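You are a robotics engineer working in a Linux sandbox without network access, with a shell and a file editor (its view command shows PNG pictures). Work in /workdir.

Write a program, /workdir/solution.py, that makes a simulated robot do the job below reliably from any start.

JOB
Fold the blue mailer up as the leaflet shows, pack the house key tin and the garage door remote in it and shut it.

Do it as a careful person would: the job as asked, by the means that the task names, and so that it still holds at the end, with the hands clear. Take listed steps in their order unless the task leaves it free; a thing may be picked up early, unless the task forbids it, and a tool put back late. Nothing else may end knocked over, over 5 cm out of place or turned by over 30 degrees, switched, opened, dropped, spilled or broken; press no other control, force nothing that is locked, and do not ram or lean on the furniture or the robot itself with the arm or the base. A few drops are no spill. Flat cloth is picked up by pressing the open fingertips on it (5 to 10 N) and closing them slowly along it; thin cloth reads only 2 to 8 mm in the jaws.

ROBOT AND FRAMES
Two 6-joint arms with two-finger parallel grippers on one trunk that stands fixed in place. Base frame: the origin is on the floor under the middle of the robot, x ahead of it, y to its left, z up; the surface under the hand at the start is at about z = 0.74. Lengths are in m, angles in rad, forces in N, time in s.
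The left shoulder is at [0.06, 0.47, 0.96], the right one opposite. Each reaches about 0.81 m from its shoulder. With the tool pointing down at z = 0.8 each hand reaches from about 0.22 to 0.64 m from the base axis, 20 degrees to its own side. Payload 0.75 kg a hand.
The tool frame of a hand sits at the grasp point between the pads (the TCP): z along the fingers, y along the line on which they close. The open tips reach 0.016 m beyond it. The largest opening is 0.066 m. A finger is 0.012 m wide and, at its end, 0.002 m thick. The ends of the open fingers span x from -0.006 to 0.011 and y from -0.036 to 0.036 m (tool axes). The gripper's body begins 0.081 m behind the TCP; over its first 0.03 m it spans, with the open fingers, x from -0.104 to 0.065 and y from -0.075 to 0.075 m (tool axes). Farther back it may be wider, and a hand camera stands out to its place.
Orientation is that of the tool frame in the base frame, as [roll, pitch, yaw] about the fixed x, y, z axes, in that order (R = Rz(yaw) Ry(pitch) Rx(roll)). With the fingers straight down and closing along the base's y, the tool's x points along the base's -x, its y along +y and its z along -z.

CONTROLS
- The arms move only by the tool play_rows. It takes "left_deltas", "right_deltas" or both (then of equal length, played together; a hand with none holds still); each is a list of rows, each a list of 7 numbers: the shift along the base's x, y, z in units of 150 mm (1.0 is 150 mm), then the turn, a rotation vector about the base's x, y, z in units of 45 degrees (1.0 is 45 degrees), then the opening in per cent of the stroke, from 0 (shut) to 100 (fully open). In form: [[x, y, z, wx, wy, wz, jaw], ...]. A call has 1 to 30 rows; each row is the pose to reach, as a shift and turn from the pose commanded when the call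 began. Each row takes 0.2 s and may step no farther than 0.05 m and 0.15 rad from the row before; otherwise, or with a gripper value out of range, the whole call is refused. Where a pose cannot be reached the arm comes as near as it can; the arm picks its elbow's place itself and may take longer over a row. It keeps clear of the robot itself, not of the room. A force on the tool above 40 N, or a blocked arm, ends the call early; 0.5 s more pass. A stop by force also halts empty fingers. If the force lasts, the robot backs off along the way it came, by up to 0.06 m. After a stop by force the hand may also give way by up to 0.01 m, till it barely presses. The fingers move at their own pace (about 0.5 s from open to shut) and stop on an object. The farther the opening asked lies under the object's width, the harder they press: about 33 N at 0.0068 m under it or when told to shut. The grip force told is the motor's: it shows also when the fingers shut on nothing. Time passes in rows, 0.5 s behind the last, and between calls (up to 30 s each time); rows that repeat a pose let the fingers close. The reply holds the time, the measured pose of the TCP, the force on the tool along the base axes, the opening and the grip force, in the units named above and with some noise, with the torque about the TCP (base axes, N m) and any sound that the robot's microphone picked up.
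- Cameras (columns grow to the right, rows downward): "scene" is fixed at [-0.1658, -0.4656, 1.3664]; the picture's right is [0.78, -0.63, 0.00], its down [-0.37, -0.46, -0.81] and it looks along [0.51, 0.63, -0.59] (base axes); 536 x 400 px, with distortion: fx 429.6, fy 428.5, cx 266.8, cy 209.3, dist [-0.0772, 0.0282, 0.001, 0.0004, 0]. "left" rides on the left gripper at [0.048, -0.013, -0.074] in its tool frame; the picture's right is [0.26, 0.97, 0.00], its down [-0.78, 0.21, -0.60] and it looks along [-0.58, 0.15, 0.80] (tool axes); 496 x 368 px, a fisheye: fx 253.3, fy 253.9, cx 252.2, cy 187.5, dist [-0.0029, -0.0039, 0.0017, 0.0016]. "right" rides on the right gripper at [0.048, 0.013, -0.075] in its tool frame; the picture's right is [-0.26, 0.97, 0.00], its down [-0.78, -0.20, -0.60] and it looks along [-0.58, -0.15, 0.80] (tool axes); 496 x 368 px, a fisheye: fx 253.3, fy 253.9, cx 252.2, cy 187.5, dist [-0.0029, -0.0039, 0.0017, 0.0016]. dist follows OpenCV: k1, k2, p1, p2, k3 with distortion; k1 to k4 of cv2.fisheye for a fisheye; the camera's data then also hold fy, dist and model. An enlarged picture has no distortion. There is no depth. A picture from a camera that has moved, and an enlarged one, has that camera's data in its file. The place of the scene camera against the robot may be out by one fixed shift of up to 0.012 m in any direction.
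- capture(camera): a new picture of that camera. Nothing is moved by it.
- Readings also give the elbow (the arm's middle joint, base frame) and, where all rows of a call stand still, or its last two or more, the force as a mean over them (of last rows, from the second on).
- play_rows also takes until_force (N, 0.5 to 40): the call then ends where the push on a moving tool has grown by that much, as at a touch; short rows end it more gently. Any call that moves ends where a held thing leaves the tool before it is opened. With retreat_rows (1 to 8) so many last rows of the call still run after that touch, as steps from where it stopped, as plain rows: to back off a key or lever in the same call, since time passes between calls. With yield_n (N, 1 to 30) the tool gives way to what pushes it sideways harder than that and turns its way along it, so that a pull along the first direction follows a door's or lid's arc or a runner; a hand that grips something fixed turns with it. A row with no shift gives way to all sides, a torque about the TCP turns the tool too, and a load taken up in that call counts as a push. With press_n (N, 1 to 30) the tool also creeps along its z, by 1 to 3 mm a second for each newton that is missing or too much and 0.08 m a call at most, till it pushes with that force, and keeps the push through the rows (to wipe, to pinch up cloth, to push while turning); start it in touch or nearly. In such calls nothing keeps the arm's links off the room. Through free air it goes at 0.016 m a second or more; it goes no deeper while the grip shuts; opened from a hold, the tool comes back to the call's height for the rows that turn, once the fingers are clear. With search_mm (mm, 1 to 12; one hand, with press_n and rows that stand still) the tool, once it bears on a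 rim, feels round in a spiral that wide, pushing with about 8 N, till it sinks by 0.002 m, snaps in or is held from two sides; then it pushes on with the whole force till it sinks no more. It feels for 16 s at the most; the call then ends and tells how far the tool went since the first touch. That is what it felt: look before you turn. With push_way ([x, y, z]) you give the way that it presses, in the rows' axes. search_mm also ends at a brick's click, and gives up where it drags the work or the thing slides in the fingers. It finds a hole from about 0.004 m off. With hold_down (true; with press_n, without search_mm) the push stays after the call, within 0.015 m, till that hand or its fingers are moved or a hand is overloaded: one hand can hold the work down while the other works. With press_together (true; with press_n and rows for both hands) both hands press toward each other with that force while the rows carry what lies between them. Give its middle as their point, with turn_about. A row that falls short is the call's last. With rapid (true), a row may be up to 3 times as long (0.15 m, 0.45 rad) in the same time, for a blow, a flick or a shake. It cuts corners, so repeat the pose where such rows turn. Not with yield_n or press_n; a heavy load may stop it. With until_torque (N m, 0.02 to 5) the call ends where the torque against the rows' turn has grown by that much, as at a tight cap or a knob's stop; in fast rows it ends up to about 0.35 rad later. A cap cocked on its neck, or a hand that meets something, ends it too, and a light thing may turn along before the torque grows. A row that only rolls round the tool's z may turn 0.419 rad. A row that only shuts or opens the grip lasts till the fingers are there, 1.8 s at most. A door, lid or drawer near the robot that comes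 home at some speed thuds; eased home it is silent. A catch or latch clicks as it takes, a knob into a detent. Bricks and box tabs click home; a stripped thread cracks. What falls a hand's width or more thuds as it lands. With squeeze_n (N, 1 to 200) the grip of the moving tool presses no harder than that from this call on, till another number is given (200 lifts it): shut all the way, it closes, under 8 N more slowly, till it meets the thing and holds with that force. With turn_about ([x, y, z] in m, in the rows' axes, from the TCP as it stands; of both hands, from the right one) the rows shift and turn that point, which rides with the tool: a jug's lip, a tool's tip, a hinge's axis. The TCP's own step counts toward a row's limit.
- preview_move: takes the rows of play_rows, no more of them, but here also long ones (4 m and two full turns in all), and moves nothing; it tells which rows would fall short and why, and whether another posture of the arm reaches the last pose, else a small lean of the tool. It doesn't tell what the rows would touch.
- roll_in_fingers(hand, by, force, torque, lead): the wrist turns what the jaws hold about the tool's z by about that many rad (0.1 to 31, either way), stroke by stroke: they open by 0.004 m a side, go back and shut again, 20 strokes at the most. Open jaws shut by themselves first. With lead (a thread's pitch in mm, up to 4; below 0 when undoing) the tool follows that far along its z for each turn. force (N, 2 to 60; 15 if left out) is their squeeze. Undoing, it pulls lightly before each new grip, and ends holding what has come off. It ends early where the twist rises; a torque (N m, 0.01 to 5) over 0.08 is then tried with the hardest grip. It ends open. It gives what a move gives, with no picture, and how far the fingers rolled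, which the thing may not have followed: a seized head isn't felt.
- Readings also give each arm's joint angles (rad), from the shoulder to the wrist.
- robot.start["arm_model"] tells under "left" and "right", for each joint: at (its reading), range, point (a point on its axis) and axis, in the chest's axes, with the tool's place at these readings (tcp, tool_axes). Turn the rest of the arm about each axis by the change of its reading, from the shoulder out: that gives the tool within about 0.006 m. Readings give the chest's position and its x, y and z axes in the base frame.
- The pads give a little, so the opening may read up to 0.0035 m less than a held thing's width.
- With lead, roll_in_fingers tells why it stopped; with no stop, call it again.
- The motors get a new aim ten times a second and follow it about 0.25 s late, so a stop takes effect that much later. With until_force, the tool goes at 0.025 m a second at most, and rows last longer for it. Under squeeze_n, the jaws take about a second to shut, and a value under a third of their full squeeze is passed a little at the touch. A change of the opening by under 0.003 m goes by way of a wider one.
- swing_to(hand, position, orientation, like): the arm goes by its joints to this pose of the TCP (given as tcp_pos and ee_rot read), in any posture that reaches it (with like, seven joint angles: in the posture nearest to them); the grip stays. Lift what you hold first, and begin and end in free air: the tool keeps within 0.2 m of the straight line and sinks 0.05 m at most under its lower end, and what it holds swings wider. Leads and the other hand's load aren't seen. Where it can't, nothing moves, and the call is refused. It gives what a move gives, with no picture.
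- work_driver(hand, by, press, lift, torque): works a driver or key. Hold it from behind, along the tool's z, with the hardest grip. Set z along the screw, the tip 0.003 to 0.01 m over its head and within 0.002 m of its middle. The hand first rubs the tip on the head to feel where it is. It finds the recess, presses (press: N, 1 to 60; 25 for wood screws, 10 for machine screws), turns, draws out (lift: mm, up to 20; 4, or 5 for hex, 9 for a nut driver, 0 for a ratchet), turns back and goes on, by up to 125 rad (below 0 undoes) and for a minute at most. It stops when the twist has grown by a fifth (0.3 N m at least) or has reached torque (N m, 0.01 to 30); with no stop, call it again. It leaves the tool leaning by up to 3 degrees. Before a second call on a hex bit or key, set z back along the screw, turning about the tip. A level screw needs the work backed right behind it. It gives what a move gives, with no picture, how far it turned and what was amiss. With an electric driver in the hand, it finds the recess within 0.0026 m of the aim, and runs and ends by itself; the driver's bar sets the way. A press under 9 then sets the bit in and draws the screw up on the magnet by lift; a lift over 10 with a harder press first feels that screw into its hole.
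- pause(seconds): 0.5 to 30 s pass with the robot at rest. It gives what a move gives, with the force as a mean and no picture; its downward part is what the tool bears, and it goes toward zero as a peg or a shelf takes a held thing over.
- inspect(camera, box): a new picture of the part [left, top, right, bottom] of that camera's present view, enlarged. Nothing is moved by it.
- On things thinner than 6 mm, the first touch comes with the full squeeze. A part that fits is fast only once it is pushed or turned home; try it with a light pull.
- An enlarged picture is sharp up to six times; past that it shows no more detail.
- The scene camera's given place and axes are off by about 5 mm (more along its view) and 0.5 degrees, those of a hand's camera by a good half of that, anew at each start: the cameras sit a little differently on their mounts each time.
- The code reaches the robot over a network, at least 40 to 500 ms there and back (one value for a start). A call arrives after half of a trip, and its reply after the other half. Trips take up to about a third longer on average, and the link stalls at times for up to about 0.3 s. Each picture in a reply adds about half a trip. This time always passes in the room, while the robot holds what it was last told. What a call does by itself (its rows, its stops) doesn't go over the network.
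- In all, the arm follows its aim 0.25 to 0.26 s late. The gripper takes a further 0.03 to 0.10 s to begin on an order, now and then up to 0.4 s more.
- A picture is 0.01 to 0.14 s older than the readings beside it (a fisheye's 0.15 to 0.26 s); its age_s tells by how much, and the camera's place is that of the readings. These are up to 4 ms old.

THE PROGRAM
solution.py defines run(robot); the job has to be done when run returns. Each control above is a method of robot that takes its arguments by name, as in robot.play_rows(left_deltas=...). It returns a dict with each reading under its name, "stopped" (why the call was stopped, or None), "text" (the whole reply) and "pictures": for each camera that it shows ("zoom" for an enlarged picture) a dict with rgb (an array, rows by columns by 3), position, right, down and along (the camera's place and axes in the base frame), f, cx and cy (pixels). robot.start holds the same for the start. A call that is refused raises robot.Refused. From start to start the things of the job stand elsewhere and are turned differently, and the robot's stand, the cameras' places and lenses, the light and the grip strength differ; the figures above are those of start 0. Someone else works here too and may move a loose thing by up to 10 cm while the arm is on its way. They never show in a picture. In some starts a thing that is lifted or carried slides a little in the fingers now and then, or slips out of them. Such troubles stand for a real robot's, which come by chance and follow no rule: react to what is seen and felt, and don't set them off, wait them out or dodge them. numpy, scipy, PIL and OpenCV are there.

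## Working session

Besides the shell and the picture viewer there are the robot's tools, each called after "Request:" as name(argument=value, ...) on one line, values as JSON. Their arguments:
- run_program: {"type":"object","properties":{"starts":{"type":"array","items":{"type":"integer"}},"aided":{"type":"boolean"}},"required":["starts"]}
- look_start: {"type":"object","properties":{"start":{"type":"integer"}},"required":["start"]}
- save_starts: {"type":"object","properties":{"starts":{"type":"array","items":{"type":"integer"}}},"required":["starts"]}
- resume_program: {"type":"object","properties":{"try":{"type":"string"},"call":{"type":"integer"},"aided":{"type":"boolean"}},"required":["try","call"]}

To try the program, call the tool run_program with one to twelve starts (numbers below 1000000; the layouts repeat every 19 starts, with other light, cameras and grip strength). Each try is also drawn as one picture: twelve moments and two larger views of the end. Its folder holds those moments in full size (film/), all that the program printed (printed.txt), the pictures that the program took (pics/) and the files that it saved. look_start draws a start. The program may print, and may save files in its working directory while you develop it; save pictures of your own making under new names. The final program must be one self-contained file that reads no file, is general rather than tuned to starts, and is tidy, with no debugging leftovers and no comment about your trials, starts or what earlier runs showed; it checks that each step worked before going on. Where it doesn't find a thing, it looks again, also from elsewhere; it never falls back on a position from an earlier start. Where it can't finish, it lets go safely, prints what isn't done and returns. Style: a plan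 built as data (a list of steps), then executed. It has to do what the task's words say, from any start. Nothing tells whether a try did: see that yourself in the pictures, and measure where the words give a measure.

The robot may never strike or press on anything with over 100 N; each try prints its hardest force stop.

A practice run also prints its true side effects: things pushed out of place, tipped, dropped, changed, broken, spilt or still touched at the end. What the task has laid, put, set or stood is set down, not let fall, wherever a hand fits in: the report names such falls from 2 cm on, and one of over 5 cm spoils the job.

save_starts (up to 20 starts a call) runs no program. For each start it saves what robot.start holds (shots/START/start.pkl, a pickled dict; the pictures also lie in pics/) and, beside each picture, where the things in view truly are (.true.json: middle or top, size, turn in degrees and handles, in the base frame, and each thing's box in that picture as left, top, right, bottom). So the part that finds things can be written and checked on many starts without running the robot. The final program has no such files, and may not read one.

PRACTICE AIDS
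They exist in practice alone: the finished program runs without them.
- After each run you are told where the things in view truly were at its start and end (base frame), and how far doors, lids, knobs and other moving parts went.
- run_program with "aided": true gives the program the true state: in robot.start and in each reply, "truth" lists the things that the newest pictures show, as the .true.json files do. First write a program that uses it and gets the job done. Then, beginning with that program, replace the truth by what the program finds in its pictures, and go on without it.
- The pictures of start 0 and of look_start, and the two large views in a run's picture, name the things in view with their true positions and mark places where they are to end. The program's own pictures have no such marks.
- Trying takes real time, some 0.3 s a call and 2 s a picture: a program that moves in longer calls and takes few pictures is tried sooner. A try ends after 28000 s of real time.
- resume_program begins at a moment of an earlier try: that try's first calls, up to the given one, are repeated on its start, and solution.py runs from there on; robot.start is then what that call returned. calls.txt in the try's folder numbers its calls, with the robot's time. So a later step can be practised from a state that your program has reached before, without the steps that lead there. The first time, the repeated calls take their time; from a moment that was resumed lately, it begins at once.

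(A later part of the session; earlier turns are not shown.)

```bash
cd /workdir; sed -n 290,560p src/d_job.py; cat dev/over.py
```

```text
        self.move(hand, backed((p, R), 25), free=True)
        self.move(hand, (p,), step=10)
        self.move(hand, *map(sweep, np.linspace(first + 10, 152, 8)), step=8)
        self.move(hand, *map(sweep, (130, 110, 90, 70)), (sweep(70)[0] + vec(0, 35 * s, 35),), step=12, free=True)
        self.look_round(target=(0, 50 * s, 25), folds={name: (72, 30), wall: (self.state[wall], 6)})
        require(self.state[name] > 55, "the %s has not stayed in" % name)

    def fold_side(self, hand):
        """Stands the outer wall up, rolls the inner wall over the ears and presses its tab home."""
        s, other = SIDE[hand], OTHER[hand]
        self.hold(other, SIDE_PLACE[hand])
        rim = 84 if self.state[other + " outer"] > 45 else 121
        level, roll = self.pose(other), s * 24 * 288 / (204 + rim)
        axes = lambda lean: tool(180, (-90 * s, lean))
        creases = lambda outer, total: {hand + " outer": outer, hand + " top": (total - outer) / 2,
                                        hand + " inner": (total - outer) / 2}

        def stroke(outer, total, lean, jaw, lap, off):
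            tip = on_panel(hand + " inner", 14, s * (204 - lap), creases(outer, total), -off)
            return between(tip, axes(lean), vec(0, s, 0), jaw), axes(lean), jaw

        self.swing({hand: [(vec(-75, 165 * s, 110), axes(60), 0)]})
        self.move(other, rolled(level, roll / 2, rim), rolled(level, roll, rim), step=8, turn=3)
        self.move(hand, (vec(-75, 160 * s, 62), axes(66)), free=True)
        self.move(hand, (vec(14, 158 * s, 62),), step=12)
        self.together([{other: rolled(level, roll / 2, rim), hand: (vec(14, 154 * s, 68),)},
                       {other: level, hand: stroke(46, 50, 66, 0, 26, 3)}], step=6, turn=3)
        self.move(hand, *[stroke(*row) for row in (
            (60, 65, 58, 0, 25, 2), (75, 80, 48, 0, 24, 2), (88, 97, 36, 12, 23, 2), (90, 125, 28, 30, 23, 1),
            (91, 155, 20, 42, 23, 1), (92, 180, 12, 46, 24, 1), (92, 210, 6, 42, 22, 1), (91, 235, 0, 36, 18, 1),
            (90, 250, -5, 27, 13, 1))], step=6, turn=4)
        self.jaws(hand, 0, wait=3)
        self.clicked, gap, z = False, self.arms[hand].gap, self.planned(hand)[2]
        self.move(hand, (vec(14, 77 * s, z), axes(5)), turn=2, wait=1)
        self.move(hand, (vec(14, 79 * s, z - 2), axes(-8)), turn=2, wait=1)
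        self.move(hand, (None, axes(-2), 22), wait=2)
        self.move(hand, (vec(14, 79 * s, 80), axes(6), 26), (vec(8, 68 * s, 82), axes(55), 0), free=True)
        self.move(hand, (vec(8, 66 * s, 66),), step=8)
        self.press([hand], 12, rows=9)
        self.move(hand, (vec(14, 100 * s, 110),), free=True)
        self.believe({hand + " " + part: 90 for part in ("front ear", "back ear", "top", "inner")})
        self.look_round(target=(0, 40 * s, 30), folds={hand + " outer": (90, 20), "back": (self.state["back"], 6)})
        require(self.clicked and self.state[hand + " outer"] > 78, "the %s tab has not clicked home" % hand)


class Job(Walls):
    """Packs the tray and shuts it."""

    def pick(self, name):
        """Lifts the thing. Returns how far its middle lies off the fingers along the tool's x."""
        hand, width = FETCHER[name], SIZES[name][1]
        middle, az = self.search(name)
        for _ in range(4):
            home = self.arms[hand].points[0] - middle
            face = min(az, az + 180, key=lambda a: abs(wrap(a - np.degrees(np.arctan2(home[1], home[0])))))
            self.swing({hand: [(middle + UP * 60, tool(face), WIDE)]}, WORLD, wait=4)
            before, (middle, az) = middle, self.see_thing(hand, name, middle, 120) or self.search(name)
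            if np.linalg.norm(middle - before) < 15:
                break
        face += wrap(2 * (az - face)) / 2
        spot, R = self.frame.local(middle * (1, 1, 0)), self.frame.R.T @ tool(face)
        self.move(hand, (spot + UP * 30, R), free=True)
        self.move(hand, (spot + UP * 7,), step=10)
        self.jaws(hand, 0, wait=4)
        require(-5 < self.arms[hand].gap - width < 3, "the %s is not between the fingers" % name)
        self.move(hand, (spot + UP * 140,), free=True)

    def in_hand(self, name):
        """The middle of the held thing's underside and its axes, in the tool's axes from the fingertips."""
        hand = FETCHER[name]
        self.pause(0.5)
        require(self.arms[hand].gap > SIZES[name][1] - 5, "the %s has slipped out" % name)
        view, (tip, R) = self.picture(hand), self.arms[hand].tip()
        score, p, axes = max((fit_thing(view, name, tip + R @ vec(x, 0, -9), R @ spin((1, 0, 0), 180) @ rz(yaw),
                                        (4, 0.5, 3), (0, 5, 0)) for yaw in (0, 180) for x in (-20, -10, 0, 10, 20)),
                             key=lambda match: match[0])
        return score, (p - axes[:, 2] * THICK - tip) @ R, R.T @ axes

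    def clear_away(self, name, spot):
        """Moves a thing to `spot` if the blank lies near it or will come near it."""
        middle, _ = self.search(name)
        places = [self.frame, FLAT_PLACE, BACK_PLACE, *SIDE_PLACE.values()]
        rims = [place.world(self.frame.carried((p, np.eye(3)), FLAT_PLACE, k)[0] if k else p)
                for place in places for k in ((0, 0.3, 0.6) if place is self.frame else (0,)) for p in RIM[::6]]
        if np.linalg.norm((np.array(rims) - middle)[:, :2], axis=1).min() > 65:
            return
        hand = FETCHER[name]
        self.pick(name)
        self.swing({hand: [(vec(*spot, 100), tool(180 - 10 * SIDE[hand]), 0)]}, WORLD)
        self.in_hand(name)
        p = self.frame.local(vec(*spot, 0))
        self.move(hand, (p + UP * 30,), free=True)
        self.move(hand, (p + UP * 7,), step=8)
        self.jaws(hand, WIDE)
        self.rise([hand], 100)

    def settle(self):
        """Has the mailer stand free at the place for packing and shutting."""
        self.let_go()
        self.look_round()
        if not self.frame.near(LID_PLACE, 22, 8):
            self.hold("right", LID_PLACE)
            self.let_go()
            self.look_round()

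    def pack(self, name, v):
        """Sets the thing down against the back wall, at v; the hand leans so that its outer finger clears the side."""
        hand, (length, width) = FETCHER[name], SIZES[name]
        self.settle()
        self.pick(name)
        self.look([OTHER[hand]], cameras=[OTHER[hand]])
        self.aside(OTHER[hand])
        R = tool(0, (90 * np.sign(v), 15))
        self.swing({hand: [(vec(0, v * 0.6, 120), R, 0)]})
        score, offset, axes = self.in_hand(name)
        at = lambda u, v, z: (vec(u, v, z) - R @ (offset * (1, 0, 1)),)
        low, back = CARD + 1 + width / 2 * np.sin(np.radians(15)), 45 - length / 2
        self.move(hand, at(0, v * 0.6, 66), free=True)
        self.move(hand, at(0, v * 0.6, 66), free=True)
        self.move(hand, at(0, v * 0.7, 40), at(0, v, low + 5), at(back + 1, v, low), step=8)
        self.jaws(hand, width + 7, wait=3)
        self.move(hand, at(back, v * 0.9, 36), at(back, v * 0.5, 110), step=12, free=True)
        self.look_round()
        found = self.see_thing(hand, name, self.frame.world((0, v, CARD + THICK)), 40) \
            or self.see_thing(OTHER[hand], name, self.frame.world((0, v, CARD + THICK)), 40)
        require(found, "the %s does not lie in the mailer" % name)

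    def lid_angles(self, spread):
        return {name: (self.state[name], spread) for name in ("back", "lid")}

    def raise_lid(self):
        """The left hand takes the lid by its left wing and stands it up."""
        self.settle()
        self.look_round(target=(80, 0, 60), folds=self.lid_angles(8))
        wing = lambda back, slope, angle: folded("left wing", edge_grip(157, 100, -90, -1),
                                                 {"back": back, "lid": slope - back, "left wing": angle})
        back, slope = self.state["back"], self.state["back"] + self.state["lid"]
        p, R = wing(back, slope, 0)[0], wing(back, slope, 28)[1]
        self.swing({"left": [(*backed((p, R), 60), 50)]})
        self.move("left", backed((p, R), 40), free=True)
        self.move("left", (p,), step=10)
        self.move("left", (*wing(back, slope, 20), 0), step=4)
        self.pinch("left", "left wing")
        self.move("left", *[wing(back + (90 - back) * k, slope + (82 - slope) * k, 20) for k in (0.25, 0.5, 0.75, 1)],
                  step=8, turn=4)
        self.look(["right"], target=(46, -30, 90), cameras=["right"],
                  folds={"back": (90, 6), "lid": (-8, 8), "left wing": (20, 4)})

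    def wing_sweep(self, hand, skew, angle, gap=None):
        """One finger is behind the lid, the other sweeps the wing round."""
        s, height = SIDE[hand], 32 * np.sin(np.radians(angle))
        gap = gap or height + 10
        p = vec(160, s * (72 + 32 * np.cos(np.radians(angle))), CARD / 2 + height - gap / 2)
        return *folded("lid", (p, edge_grip(0, 0, -(90 + skew) * s, -s)[1]), self.state), gap

    def fold_wing(self, hand, skew):
        """Turns the wing in by its end, then clamps it flat on the lid; that hand then holds the lid."""
        s, name = SIDE[hand], hand + " wing"
        end = lambda angle: folded(name, edge_grip(162, 102 * s, -153 * s, -s), {**self.state, name: angle})
        first = self.state[name]
        self.swing({hand: [(*backed(end(first), 60), 30)]})
        self.move(hand, backed(end(first), 35), free=True)
        self.move(hand, end(first), step=10)
        self.pinch(hand, name)
        self.move(hand, *map(end, np.linspace(first, 120, 9)[1:]), step=8, turn=6)
        self.move(hand, *map(end, (100, 80, 60)), step=12, turn=8)
        self.jaws(hand, 30)
        self.move(hand, backed(end(60), 45), free=True)
        self.state[name] = 60
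        p, R, _ = self.wing_sweep(hand, skew, 45, 42)
        if skew < 20:
            self.swing({hand: [(vec(0, 200 * s, 190), tool(180, (-90 * s, 50)), 42)]})
            self.flip(hand, vec(0, 200 * s, 190), R)
        self.swing({hand: [(p + vec(0, 30 * s, 0) - R[:, 2] * 30, R, 42)]})
        self.move(hand, (p + vec(0, 15 * s, 0),), free=True)
        self.move(hand, *[self.wing_sweep(hand, skew, angle, 42 if angle < 100 else None)
                          for angle in (45, 60, 75, 90, 105, 120, 135, 150)], step=6)
        self.move(hand, (on_panel("lid", 160, 46 * s, self.state, CARD), R, 0), step=4, wait=3)
        self.state[name] = 172
        require(3.5 < self.arms[hand].gap < 9, "the %s is not clamped on the lid" % name)

    def fold_wings(self):
        self.raise_lid()
        self.fold_wing("right", 40)
        self.jaws("left", 30)
        self.move("left", backed(self.pose("left"), 45), free=True)
        self.state["left wing"] = 10
        self.fold_wing("left", 8)
        way = [self.wing_sweep("right", 40, angle) for angle in (150, 130, 110, 90, 75)]
        self.move("right", *way, (way[-1][0] + vec(0, -25, 25),), step=10, free=True)
        self.look(["right"], target=(46, -30, 90), cameras=["right"], folds={**self.lid_angles(5), "right wing": (100, 15)})
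        require(self.state["right wing"] > 85, "the right wing has not stayed in")

    def tuck(self):
        """The left hand brings the lid over; the right folds the flap under and steers it in behind the front wall."""
        creases = lambda slope, flap=0: {"back": 90, "lid": slope - 90, "flap": flap}
        grip = vec(160, 46, CARD), edge_grip(0, 0, -98, -1)[1]
        clamp = lambda slope: folded("lid", grip, creases(slope))
        on_flap = lambda slope, flap, radius, off=1: (on_panel("flap", 194.4 + radius, 12, creases(slope, flap), -off),
                                                      tool(180, (0, np.interp(flap, (0, 110), (0, 22))), (90, 12)))
        on_lid = lambda slope, off=0: (on_panel("lid", 180, -8, creases(slope), -off), tool(180, (90, 12)))
        self.move("left", *map(clamp, np.linspace(self.state["back"] + self.state["lid"], 138, 6)[1:]), step=8, turn=4)
        self.look(cameras=["right"], folds={"back": (90, 3), "lid": (48, 5)})
        p, R = on_flap(138, 0, 30, 15)
        self.swing({"right": [(p + UP * 30, R, 0)]})
        self.move("right", (p,), free=True)
        self.move("right", *[on_flap(138, flap, 32 - flap / 15) for flap in range(0, 121, 15)], step=6)
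        self.together([{"left": clamp(slope), "right": on_flap(slope, flap, radius)}
                       for slope, flap, radius in ((144, 120, 24), (150, 117, 23), (156, 112, 22))], step=4, turn=2)
        p = on_flap(156, 95, 22)[0]
        self.move("right", (p,), (p + UP * 45,), step=10, free=True)
        self.believe(creases(156, 105))
        self.move("right", on_lid(156, 22), on_lid(156), step=8)
        p, R = clamp(156)
        up = on_lid(156, 1)[0] - on_lid(156)[0]
        self.move("left", (p + up * 3, R, 16), wait=2)
        self.move("left", (p + up * 3 - R[:, 2] * 60,), (p + up * 20 - R[:, 2] * 70,), step=8, free=True)
        self.move("right", *map(on_lid, (162, 168, 174, 180)), step=4)
        self.believe({**creases(180, 90), "left wing": 95})
        self.press(["right"], 10, rows=9, hold_down=True)
        for _ in range(3):
            self.pause(30)
        self.rise(["right"], 70)
        self.look(["right"], cameras=["right"], folds={"lid": (88, 10)})
        require(self.state["back"] + self.state["lid"] > 175, "the lid does not stay shut")

    def withdraw(self):
        """Opens both hands and takes them clear."""
        self.let_go()
        for hand, arm in self.arms.items():
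            if self.at(hand)[2] < 150:
                self.jaws(hand, min(WIDE, arm.gap + 20))
                self.move(hand, backed(self.pose(hand), 50), free=True)
                self.rise([hand], 50)


# ---------------------------------------------------------------- the plan

PLAN = [
    ("find the blank", Job.survey),
    ("clear the tin out of the way", Job.clear_away, TIN, (420, 420)),
    ("clear the remote out of the way", Job.clear_away, REMOTE, (380, -305)),
    ("fold the front wall up", Job.fold_front),
    ("fold the back wall up", Job.fold_back),
    ("fold the left back ear in", Job.fold_ear, "left", "back"),
    ("fold the left front ear in", Job.fold_ear, "left", "front"),
    ("fold the right back ear in", Job.fold_ear, "right", "back"),
    ("fold the right front ear in", Job.fold_ear, "right", "front"),
    ("fold the right side", Job.fold_side, "right"),
    ("fold the left side", Job.fold_side, "left"),
    ("pack the tin", Job.pack, TIN, -28),
    ("pack the remote", Job.pack, REMOTE, 31),
    ("fold the wings in", Job.fold_wings),
    ("tuck the flap in and shut the lid", Job.tuck),
]


def run(robot):
    job = Job(robot)
    for index, (title, step, *arguments) in enumerate(PLAN):
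        try:
            step(job, *arguments)
        except (Trouble, robot.Refused) as trouble:
            print("Could not %s: %s" % (title, trouble))
            print("Not done:", "; ".join(entry[0] for entry in PLAN[index:]))
            return job.withdraw()


# ---------------------------------------------------------------- development overlay
import pickle,json,sys,glob,copy,traceback
np.set_printoptions(precision=0,suppress=True,linewidth=200)
def tname(n): return n[12:].replace(' wall top',' top').replace(' wall','').replace('lid wing','wing').replace('tuck ','')
def short(n): return ''.join(w[0] for w in n.split()).upper() if ' ' in n else n
def caller():
    f=sys._getframe(2)
    while f.f_code.co_name in ('look','look_round','play','go','move','swing','together','jaws','press','take','pause','rise','touch_down'): f=f.f_back
    return f.f_code.co_name
class Spy:
    def __init__(s,r): s.r=r; s.n=0; s.start=r.start; s.Refused=r.Refused; s.truth={}; s.t=0
    def __getattr__(s,k):
        def call(**a):
            s.n+=1; r=getattr(s.r,k)(**a); s.t=r.get('t',s.t)
            for t in r.get('truth') or []: s.truth[t['name']]=t
            for w in ('click','thud','crack'):
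                if w in r.get('text',''): LOG('   sound #%d %s'%(s.n,w))
            if r.get('stopped'): LOG('   stop #%d %s'%(s.n,r['stopped'][:110]))
            return r
        return call
def LOG(*a): print(*a,file=open('dev.txt','a'))
class Dev(Job):
    gauge=np.zeros(3); k=0; dry=False
    def take(s,r):
        Job.take(s,r)
        if not s.dry: open('log.txt','a').write(json.dumps(dict(n=s.robot.n,by=caller(),**{h:dict(at=list(s.at(h).round(1)),lag=list(s.lag(h).round(1)),F=list((s.frame.R.T@a.force).round()),gap=round(a.gap,1),q=list(np.degrees(a.q).round(1))) for h,a in s.arms.items()}),default=float)+'\n')
        return r
    def true(s):
        T={tname(n):t['now'] for n,t in s.robot.truth.items() if 'now' in t and 'mailer' in n}; t=s.robot.truth.get('blue mailer')
        if t: T.update(x=t['centre'][0]*1000+s.gauge[0],y=t['centre'][1]*1000+s.gauge[1],yaw=wrap(t['yaw']+90)+s.gauge[2],tilt=t['tilt'])
        return T
    def picture(s,hand):
        v=Job.picture(s,hand); s.views=getattr(s,'views',[])[-3:]+[v]; return v
    def keep(s,tag,views,**more):
        s.k+=1; pickle.dump(dict(views=[(v.arm.name,v.q,v.lens) for v in views],cal={h:(a.bias,a.mount) for h,a in s.arms.items()},truth=s.true(),things=dict(s.robot.truth),**more),open('v%03d_%s.pkl'%(s.k,tag),'wb'))
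    def look(s,movers=(),target=(0,0,30),folds=None,cameras=HANDS,tilted=False):
        s.who=caller(); s.robot.truth={}
        if s.dry:
            s.state.update({n:a for n,(a,_) in (folds or {}).items()},z=12*tilted,roll=0,pitch=0)
            if movers: s.swing({h:[s.outlook(h,target)] for h in movers},WORLD)
            return
        Job.look(s,movers,target,folds,cameras,tilted)
    def survey(s):
        if s.dry: s.aside(*HANDS); return s.believe(dict(zip(('x','y','yaw'),s.robot.r.place)))
        Job.survey(s); T=s.true()
        if 'x' in T: s.gauge=np.array([s.state[k]-T[k] for k in ('x','y','yaw')])
        LOG('gauge',s.gauge,*[np.degrees(a.bias) for a in s.arms.values()])
    def see_thing(s,hand,name,middle,reach):
        if s.dry: return (vec(443,358,16),157) if name==TIN else (vec(381,-262,16),-5)
        s.robot.truth={}; r=Job.see_thing(s,hand,name,middle,reach); t=s.robot.truth.get(name); s.keep('thing',s.views[-1:],name=name,middle=middle,reach=reach)
        LOG('#%d v%d'%(s.robot.n,s.k),name[:5],r and (s.frame.local(r[0])[:2] if reach<50 else r[0][:2]),r and t and ('err',r[0][:2]-np.array(t['centre'][:2])*1000-s.gauge[:2],round(wrap(np.degrees(0)+r[1]-t['yaw'])),'tilt',t['tilt'])); return r
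    def in_hand(s,name):
        if s.dry: return 1,vec(0,0,7),np.eye(3)
        s.robot.truth={}; r=Job.in_hand(s,name); t=s.robot.truth.get(name); s.keep('held',s.views[-1:],name=name); tip,R=s.arms[FETCHER[name]].tip()
        LOG('#%d v%d held %.2f'%(s.robot.n,s.k,r[0]),r[1],'pitch %.0f'%np.degrees(r[2][0,2]),t and ('true',(np.array(t['centre'])*1000-TABLE+s.gauge*(1,1,0)-tip)@R+(0,0,8),t['tilt'])); return r
    def zoom(s,tag,rad=150):
        if s.dry or not ZOOM: return
        c=s.robot.start['pictures']['scene']; P=(s.frame.world((20,0,50))+TABLE)/1000-c['position']; d=P@np.array([c['right'],c['down'],c['along']]).T
        uv=d[:2]/d[2]*c['f']+(c['cx'],c['cy']); k=c['f']*rad/1000/np.linalg.norm(P); s.robot.truth={}
        r=s.robot.inspect(camera='scene',box=[int(x) for x in (max(0,uv[0]-k*1.33),max(0,uv[1]-k),min(536,uv[0]+k*1.33),min(400,uv[1]+k))])
        cv2.imwrite('z%03d_%s.png'%(s.robot.n,tag),r['pictures']['zoom']['rgb'][...,::-1]); T=s.true()
        new={k:v for k,v in T.items() if k in PANELS and abs(v-getattr(s,'told',{}).get(k,0))>2.5}; s.told={**getattr(s,'told',{}),**new}
        LOG('#%d TRUE %s'%(s.robot.n,tag),' '.join('%s=%.0f'%(short(k),v) for k,v in sorted(new.items())))
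_fit=fit_mailer
def fit_mailer(views,expected,spreads):
    st,doubt=_fit(views,expected,spreads); s=JOB; T=s.true(); s.keep(s.who,views,expected=dict(expected),spreads=spreads,state=st)
    big=lambda k:k in T and abs(st[k]-T[k])>(3 if k in ('x','y') else 1.5 if k=='yaw' else 5)
    LOG('#%d v%d %s m%.2f'%(s.robot.n,s.k,s.who,misfit(views,st)),' '.join('%s%.0f'%(short(k)+'=' if k not in ('x','y','yaw') else '',st[k])+('(%.0f)'%T[k] if big(k) else '') for k in spreads if spreads[k]>=5 or big(k) and abs(st[k]-T[k])>8))
    return st,doubt
ZOOM=True; RESUME=None; STOP=99
_run=run
def wrapped(i,step):
    def f(job,*a):
        if not job.dry:
            job.pause(0.5); job.at_step=i
            pickle.dump((job.robot.n,job.robot.start,{k:v for k,v in job.__dict__.items() if k not in ('robot','arms','views','frame')},{h:x.__dict__ for h,x in job.arms.items()}),open('s%02d.pkl'%i,'wb'))
            LOG('== %d %s #%d t%.0f'%(i,step.__name__,job.robot.n,job.robot.t))
        else: print('==',i,step.__name__)
        try: getattr(job,step.__name__)(*a)
        except Exception as e:
            LOG('!!',repr(e)[:160],[(x.name,x.lineno) for x in traceback.extract_tb(e.__traceback__)][1:4]); job.zoom('fail%d'%i); raise
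        if i>2: job.zoom('end%d'%i)
    return f
def run(robot):
    global JOB,Job_,PLAN
    spy=Spy(robot); first=0; dry=type(robot).__name__=='Mock'
    if RESUME and not dry:
        first=RESUME[1]; spy.n,spy.start,d,arms=pickle.load(open(glob.glob('/workdir/runs/%s/s%02d.pkl'%RESUME)[0],'rb'))
    JOB=Dev(spy); JOB.dry=dry
    if dry: robot.dry=JOB; JOB.dry_setup=robot.setup(JOB,globals())
    elif RESUME:
        JOB.__dict__.update(d); JOB.believe({})
        for h,a in JOB.arms.items(): a.__dict__.update(arms[h])
    PLAN=[(t,wrapped(i,f),*a) for i,(t,f,*a) in enumerate(PLAN)][first:STOP]
    _run.__globals__['make_job']=lambda r:JOB
    src=_run.__code__.replace(co_names=tuple('make_job' if n=='Job' else n for n in _run.__code__.co_names))
    type(_run)(src,globals())(spy)
    if not dry: print('t',spy.t)
```

```bash
cd /workdir; ls runs | tail -8; ls dev
```

```text
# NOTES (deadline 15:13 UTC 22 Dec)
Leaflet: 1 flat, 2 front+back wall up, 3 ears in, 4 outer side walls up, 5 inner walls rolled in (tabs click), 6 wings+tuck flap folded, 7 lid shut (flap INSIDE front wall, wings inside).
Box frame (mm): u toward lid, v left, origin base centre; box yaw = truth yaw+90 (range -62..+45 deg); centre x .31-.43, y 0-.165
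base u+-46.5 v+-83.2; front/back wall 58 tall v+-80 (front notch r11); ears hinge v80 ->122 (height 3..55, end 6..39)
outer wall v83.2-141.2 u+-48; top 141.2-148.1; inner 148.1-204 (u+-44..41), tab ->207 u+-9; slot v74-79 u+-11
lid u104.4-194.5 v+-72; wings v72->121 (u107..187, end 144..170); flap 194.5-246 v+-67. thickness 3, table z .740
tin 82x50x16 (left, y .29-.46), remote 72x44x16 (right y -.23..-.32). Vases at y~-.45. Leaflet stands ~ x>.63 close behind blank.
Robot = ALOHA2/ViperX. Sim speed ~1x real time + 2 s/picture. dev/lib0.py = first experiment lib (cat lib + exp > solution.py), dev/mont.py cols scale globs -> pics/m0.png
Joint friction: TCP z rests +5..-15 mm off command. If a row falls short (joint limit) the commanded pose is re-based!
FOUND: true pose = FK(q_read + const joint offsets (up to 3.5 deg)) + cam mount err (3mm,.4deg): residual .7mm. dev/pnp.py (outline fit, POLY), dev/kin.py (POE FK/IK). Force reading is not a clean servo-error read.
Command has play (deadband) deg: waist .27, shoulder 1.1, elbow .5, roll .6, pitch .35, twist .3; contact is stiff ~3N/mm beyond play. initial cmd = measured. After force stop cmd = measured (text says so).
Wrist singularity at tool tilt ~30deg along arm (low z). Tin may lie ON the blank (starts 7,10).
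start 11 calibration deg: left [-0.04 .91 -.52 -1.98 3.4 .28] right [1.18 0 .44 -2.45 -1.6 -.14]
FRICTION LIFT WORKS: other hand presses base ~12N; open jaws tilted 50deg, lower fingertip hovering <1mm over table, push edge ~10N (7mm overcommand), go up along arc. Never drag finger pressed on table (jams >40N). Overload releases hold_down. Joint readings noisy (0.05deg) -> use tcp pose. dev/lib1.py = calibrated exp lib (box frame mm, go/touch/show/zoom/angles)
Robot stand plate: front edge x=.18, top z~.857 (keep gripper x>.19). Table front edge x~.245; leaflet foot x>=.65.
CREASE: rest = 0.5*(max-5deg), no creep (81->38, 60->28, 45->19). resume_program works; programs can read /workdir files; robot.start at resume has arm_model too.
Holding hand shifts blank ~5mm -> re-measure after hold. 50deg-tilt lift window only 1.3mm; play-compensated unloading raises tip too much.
Hinge limit ~140deg. rest 72 after brief 139, 77/80/82 after repeated pressing at limit; 15s hold at 66-75deg adds 3deg. Reverse bending also sets (0.5*(d-5)). Base must be held near the hinge or finger friction lifts it. Replays of long contact sequences diverge (resume inexact).
064_start14
064_start16
064_start4
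064_start7
065_start1
065_start11
065_start14
065_start7
cal.py
cal2.py
cal3.py
dbg.py
dry.py
dry1.py
e1.py
e2.py
e3.py
e4.py
e5.py
e6.py
e7.py
e8.py
e9.py
fitplay.py
kin.py
lg.py
lib0.py
lib1.py
lid.py
mont.py
old
ortho.py
over.py
p1.py
p2.py
p3.py
p4.py
pnp.py
pose.py
prim.py
q1.py
q2.py
q3.py
s1.py
sel.py
t.py
walls.py
walls_old.py
x.py
```

```bash
cd /workdir; for s in 1 14; do echo "=== $s"; cat runs/065_start$s/dev.txt | cut -c1-170; done; ls runs/065_start1 | grep -v '^v0' | head -60
```

```text
=== 1
== 0 survey #1 t1
gauge [-3.  3.  0.] [-0. -0.  1. -1.  1. -2.] [ 1.  0. -0.  0. -0. -3.]
== 1 clear_away #35 t82
#37 v1 house [468. 302.] ('err', array([-3.,  1.]), 1, 'tilt', 0)
== 2 clear_away #38 t86
#40 v2 garag [ 367. -277.] ('err', array([ 4., -0.]), 0, 'tilt', 0)
== 3 fold_front #41 t90
#45 v3 drag m0.01 411 60 -62
#57 v4 drag m0.01 394 -3 -3
#70 v5 front_gaps m0.02 394 -7 -5 LFE=-7(-2) RFE=-35 z=14 roll=-4 pitch=2
#93 v6 fold_front m0.02 399 -4 -4 front=82 LFE=-9 RFE=-1(-26)
#94 TRUE end3 front=81 LFE=-8 RFE=-26
== 4 fold_back #95 t186
#99 v7 hold m0.03 399 -3 -4 front=83
#103 v8 hold m0.03 399 -4 -4
#113 v9 hold m0.01 352 -8 37
#131 v10 fold_back m0.01 353 -6 37 back=89 lid=-63 LBE=-1 RBE=-32
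#132 TRUE end4 back=89 front=94 lid=-62 RBE=-32
== 5 fold_ear #133 t285
#141 v11 hold m0.02 376 14 -10
#150 v12 fold_ear m0.02 376 11 -11 back=77 LBE=77(67)
#151 TRUE end5 back=77 front=90 LBE=67
== 6 fold_ear #152 t315
#161 v13 fold_ear m0.02 376 11 -11 front=92 LFE=69 LBE=77(67)
#162 TRUE end6 LFE=73
== 7 fold_ear #163 t332
#169 v14 hold m0.02 377 11 -11 front=84 LBE=77(67)
#173 v15 hold m0.03 377 11 -11 LBE=76(67)
#183 v16 hold m0.01 378 21 5 LBE=76(67)
#192 v17 fold_ear m0.02 379 23 6 back=78 LBE=75(67) RBE=75(68)
#193 TRUE end7 RBE=68
== 8 fold_ear #194 t372
#203 v18 fold_ear m0.01 381 23 6 front=90 RFE=65(75)
#204 TRUE end8 RFE=75
== 9 fold_side #205 t389
   sound #219 click
#224 v19 fold_side m0.01 381 21 6 back=73 RO=93 RT=90(80) RI=90(100)
#225 TRUE end9 back=73 RBE=89 RFE=89 RI=100 RO=90 RT=80
== 10 fold_side #226 t430
#232 v20 hold m0.02 381 22 6 front=91 RT=90(80) RI=90(100)
#236 v21 hold m0.04 381 21 6 RT=90(80) RI=90(100)
#246 v22 hold m0.02 374 12 -10 RT=90(80) RI=90(100)
   sound #260 click
#265 v23 fold_side m0.03 376 12 -10 back=72 LO=94 RT=90(79) RI=90(100)
#266 TRUE end10 LBE=89 LFE=89 LI=96 LO=90 LT=83
== 11 pack #267 t493
#273 v24 settle m0.03 376 10 -9 RT=90(79) RI=90(100)
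#275 v25 house [468. 302.] ('err', array([-3.,  1.]), 1, 'tilt', 0)
#277 v26 house None None
#279 v27 house [507. 378.] ('err', array([-3.,  1.]), 0, 'tilt', 0)
#281 v28 house None None
#283 v29 house [507. 378.] ('err', array([-3.,  1.]), 0, 'tilt', 0)
#290 v30 pack m0.03 376 10 -9 RT=90(79) RI=90(100)
#295 v31 held 0.44 [ 8. -0. -1.] pitch 1 ('true', array([ 0., -0.,  7.]), 15)
#304 v32 pack m0.12 373 7 -9 RT=90(79) RI=90(100)
#305 v33 house [ -1. -22.] ('err', array([ 2., -1.]), 0, 'tilt', 0)
#306 TRUE end11 
== 12 pack #307 t556
#311 v34 settle m0.12 373 7 -9 RT=90(79) RI=90(100)
#313 v35 garag [ 367. -277.] ('err', array([ 4., -0.]), 0, 'tilt', 0)
#315 v36 garag [ 366. -277.] ('err', array([3., 0.]), 0, 'tilt', 0)
#322 v37 pack m0.11 373 7 -9 RT=90(79)
#327 v38 held 0.78 [-2. -1. 16.] pitch -25 ('true', array([0., 0., 5.]), 13)
#336 v39 pack m0.14 373 7 -8 RT=90(79) RI=90(100)
#337 v40 garag [ 8. 26.] ('err', array([0., 1.]), 0, 'tilt', 0)
#338 TRUE end12 
== 13 fold_wings #339 t605
#343 v41 settle m0.15 373 7 -9 RT=90(79) RI=90(100)
#347 v42 raise_lid m0.12 373 7 -9 back=73 lid=-63 RT=90(79) RI=90(100)
#356 v43 raise_lid m0.13 360 11 -9 back=73 lid=7 RT=90(79)
#388 v44 fold_wings m0.11 361 7 -9 back=72 lid=9 RW=97(104)
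#389 TRUE end13 LW=172 lid=8 RW=104
== 14 tuck #390 t696
#393 v45 tuck m0.16 364(349) 5 -8 back=89(73) lid=48(62) RT=90(79)
#410 v46 tuck m0.14 354(348) 6 -13(-8) back=85(73) lid=57(68) flap=87(-3) LW=95(103) RT=90(79)
!! Trouble('the lid does not stay shut') [('tuck', 1199), ('require', 703)]
#411 TRUE fail14 flap=-3 LW=103 lid=68
=== 14
== 0 survey #1 t1
gauge [ 2. -2. -0.] [-1. -0. -0.  3. -0.  3.] [ 0.  0. -0. -2. -0. -2.]
== 1 clear_away #35 t96
#37 v1 house [392. 425.] ('err', array([ 1., -0.]), 0, 'tilt', 0)
#39 v2 house [392. 425.] ('err', array([ 1., -0.]), 0, 'tilt', 0)
#41 v3 house None None
#43 v4 house [392. 425.] ('err', array([ 1., -1.]), 0, 'tilt', 0)
#50 v5 held 0.38 [-5.  2. 10.] pitch 2 ('true', array([-1.,  2.,  6.]), 4)
== 2 clear_away #55 t138
#57 v6 garag [ 373. -278.] ('err', array([-2., -1.]), 0, 'tilt', 0)
== 3 fold_front #58 t143
#62 v7 drag m0.02 414 163 15
#74 v8 drag m0.02 397 8 2
#87 v9 front_gaps m0.02 398 12 3 LFE=-34 RFE=-6 z=13 roll=4 pitch=1
#110 v10 fold_front m0.04 403 13 1 front=71(81) LFE=-1(-26) RFE=0(-10)
#111 TRUE end3 front=81 LFE=-26 RFE=-10
== 4 fold_back #112 t258
#116 v11 hold m0.03 403 13 1 front=86
#120 v12 hold m0.03 403 13 1
#130 v13 hold m0.04 354 -6 39
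#148 v14 fold_back m0.05 359 -4 39 back=86 lid=-55 LBE=-12 RBE=-15
#149 TRUE end4 back=84 front=95 lid=-53 RBE=-16
== 5 fold_ear #150 t369
#158 v15 hold m0.05 380 16 -10
#167 v16 fold_ear m0.04 380 14 -11 back=78 LBE=77
#168 TRUE end5 back=78 front=89 LBE=72
== 6 fold_ear #169 t406
#178 v17 fold_ear m0.04 380 13 -11 front=90 LFE=69
#179 TRUE end6 LFE=73
== 7 fold_ear #180 t427
#186 v18 hold m0.03 380 13 -11 front=86
#190 v19 hold m0.02 380 13 -11
#200 v20 hold m0.02 375 22 5
#209 v21 fold_ear m0.02 377 23 5 back=77 RBE=77(69)
#210 TRUE end7 RBE=69
== 8 fold_ear #211 t479
#220 v22 fold_ear m0.02 378 23 5 front=91 RFE=117(75)
#221 TRUE end8 RFE=75
== 9 fold_side #222 t501
   sound #232 click
#241 v23 fold_side m0.02 380 21 6 back=72 RO=98(90)
#242 TRUE end9 back=72 RBE=89 RI=93 RO=90 RT=86
== 10 fold_side #243 t549
#249 v24 hold m0.03 380 21 6 front=93
#253 v25 hold m0.07 380 21 5
#263 v26 hold m0.10 375 13 -10
   sound #273 click
#282 v27 fold_side m0.14 377 13 -10 back=71 LO=91
#283 TRUE end10 LBE=89 LFE=89 LI=92 LO=90 LT=88 RFE=89
== 11 pack #284 t627
#290 v28 settle m0.04 376 10 -10
#292 v29 house [422. 421.] ('err', array([ 2., -0.]), 0, 'tilt', 0)
#294 v30 house None None
#296 v31 house [422. 421.] ('err', array([ 2., -0.]), 0, 'tilt', 0)
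#303 v32 pack m0.04 378 11 -10
#308 v33 held 0.44 [ 6. -1. -2.] pitch 7 ('true', array([ 2., -2.,  3.]), 15)
#317 v34 pack m0.12 375 15 -10
#318 v35 house [  2. -28.] ('err', array([-2., -0.]), -1, 'tilt', 0)
#319 TRUE end11 
== 12 pack #320 t699
#324 v36 settle m0.13 375 15 -10
#326 v37 garag [ 373. -278.] ('err', array([-2., -1.]), 0, 'tilt', 0)
#328 v38 garag [ 373. -278.] ('err', array([-3., -1.]), 0, 'tilt', 0)
#335 v39 pack m0.12 374 13 -10
#339 v40 held 0.77 [-5. -1. 10.] pitch -5 ('true', array([-1., -1.,  7.]), 14)
#348 v41 pack m0.14 375 15 -10
#349 v42 garag [ 9. 27.] ('err', array([ 2., -1.]), 0, 'tilt', 0)
#350 TRUE end12 
== 13 fold_wings #351 t756
#355 v43 settle m0.15 375 15 -10
#359 v44 raise_lid m0.14 374 15 -10 back=70 lid=-55
#368 v45 raise_lid m0.12 359 19 -8 back=73 lid=8
#400 v46 fold_wings m0.13 358 18 -9 back=71 lid=9 RW=97(104)
#401 TRUE end13 LW=172 lid=8 RW=104
== 14 tuck #402 t864
#405 v47 tuck m0.22 362(344) 17 -7 back=91(72) lid=36(63)
#407 v48 tuck m0.28 359(343) 17 -7 back=89(72) lid=21(63)
#409 v49 tuck m0.25 359(343) 18 -7 back=89(72) lid=29(63)
!! Trouble('the mailer does not look as it should') [('tuck', 1177), ('look', 1284), ('look', 747)]
#410 TRUE fail14 lid=63
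calls.txt
dev.txt
film
film.png
log.txt
pics
printed.txt
s00.pkl
s01.pkl
s02.pkl
s03.pkl
s04.pkl
s05.pkl
s06.pkl
s07.pkl
s08.pkl
s09.pkl
s10.pkl
s11.pkl
s12.pkl
s13.pkl
s14.pkl
solution.py
z094_end3.png
z132_end4.png
z151_end5.png
z162_end6.png
z193_end7.png
z204_end8.png
z225_end9.png
z266_end10.png
z306_end11.png
z338_end12.png
z389_end13.png
z411_fail14.png
```

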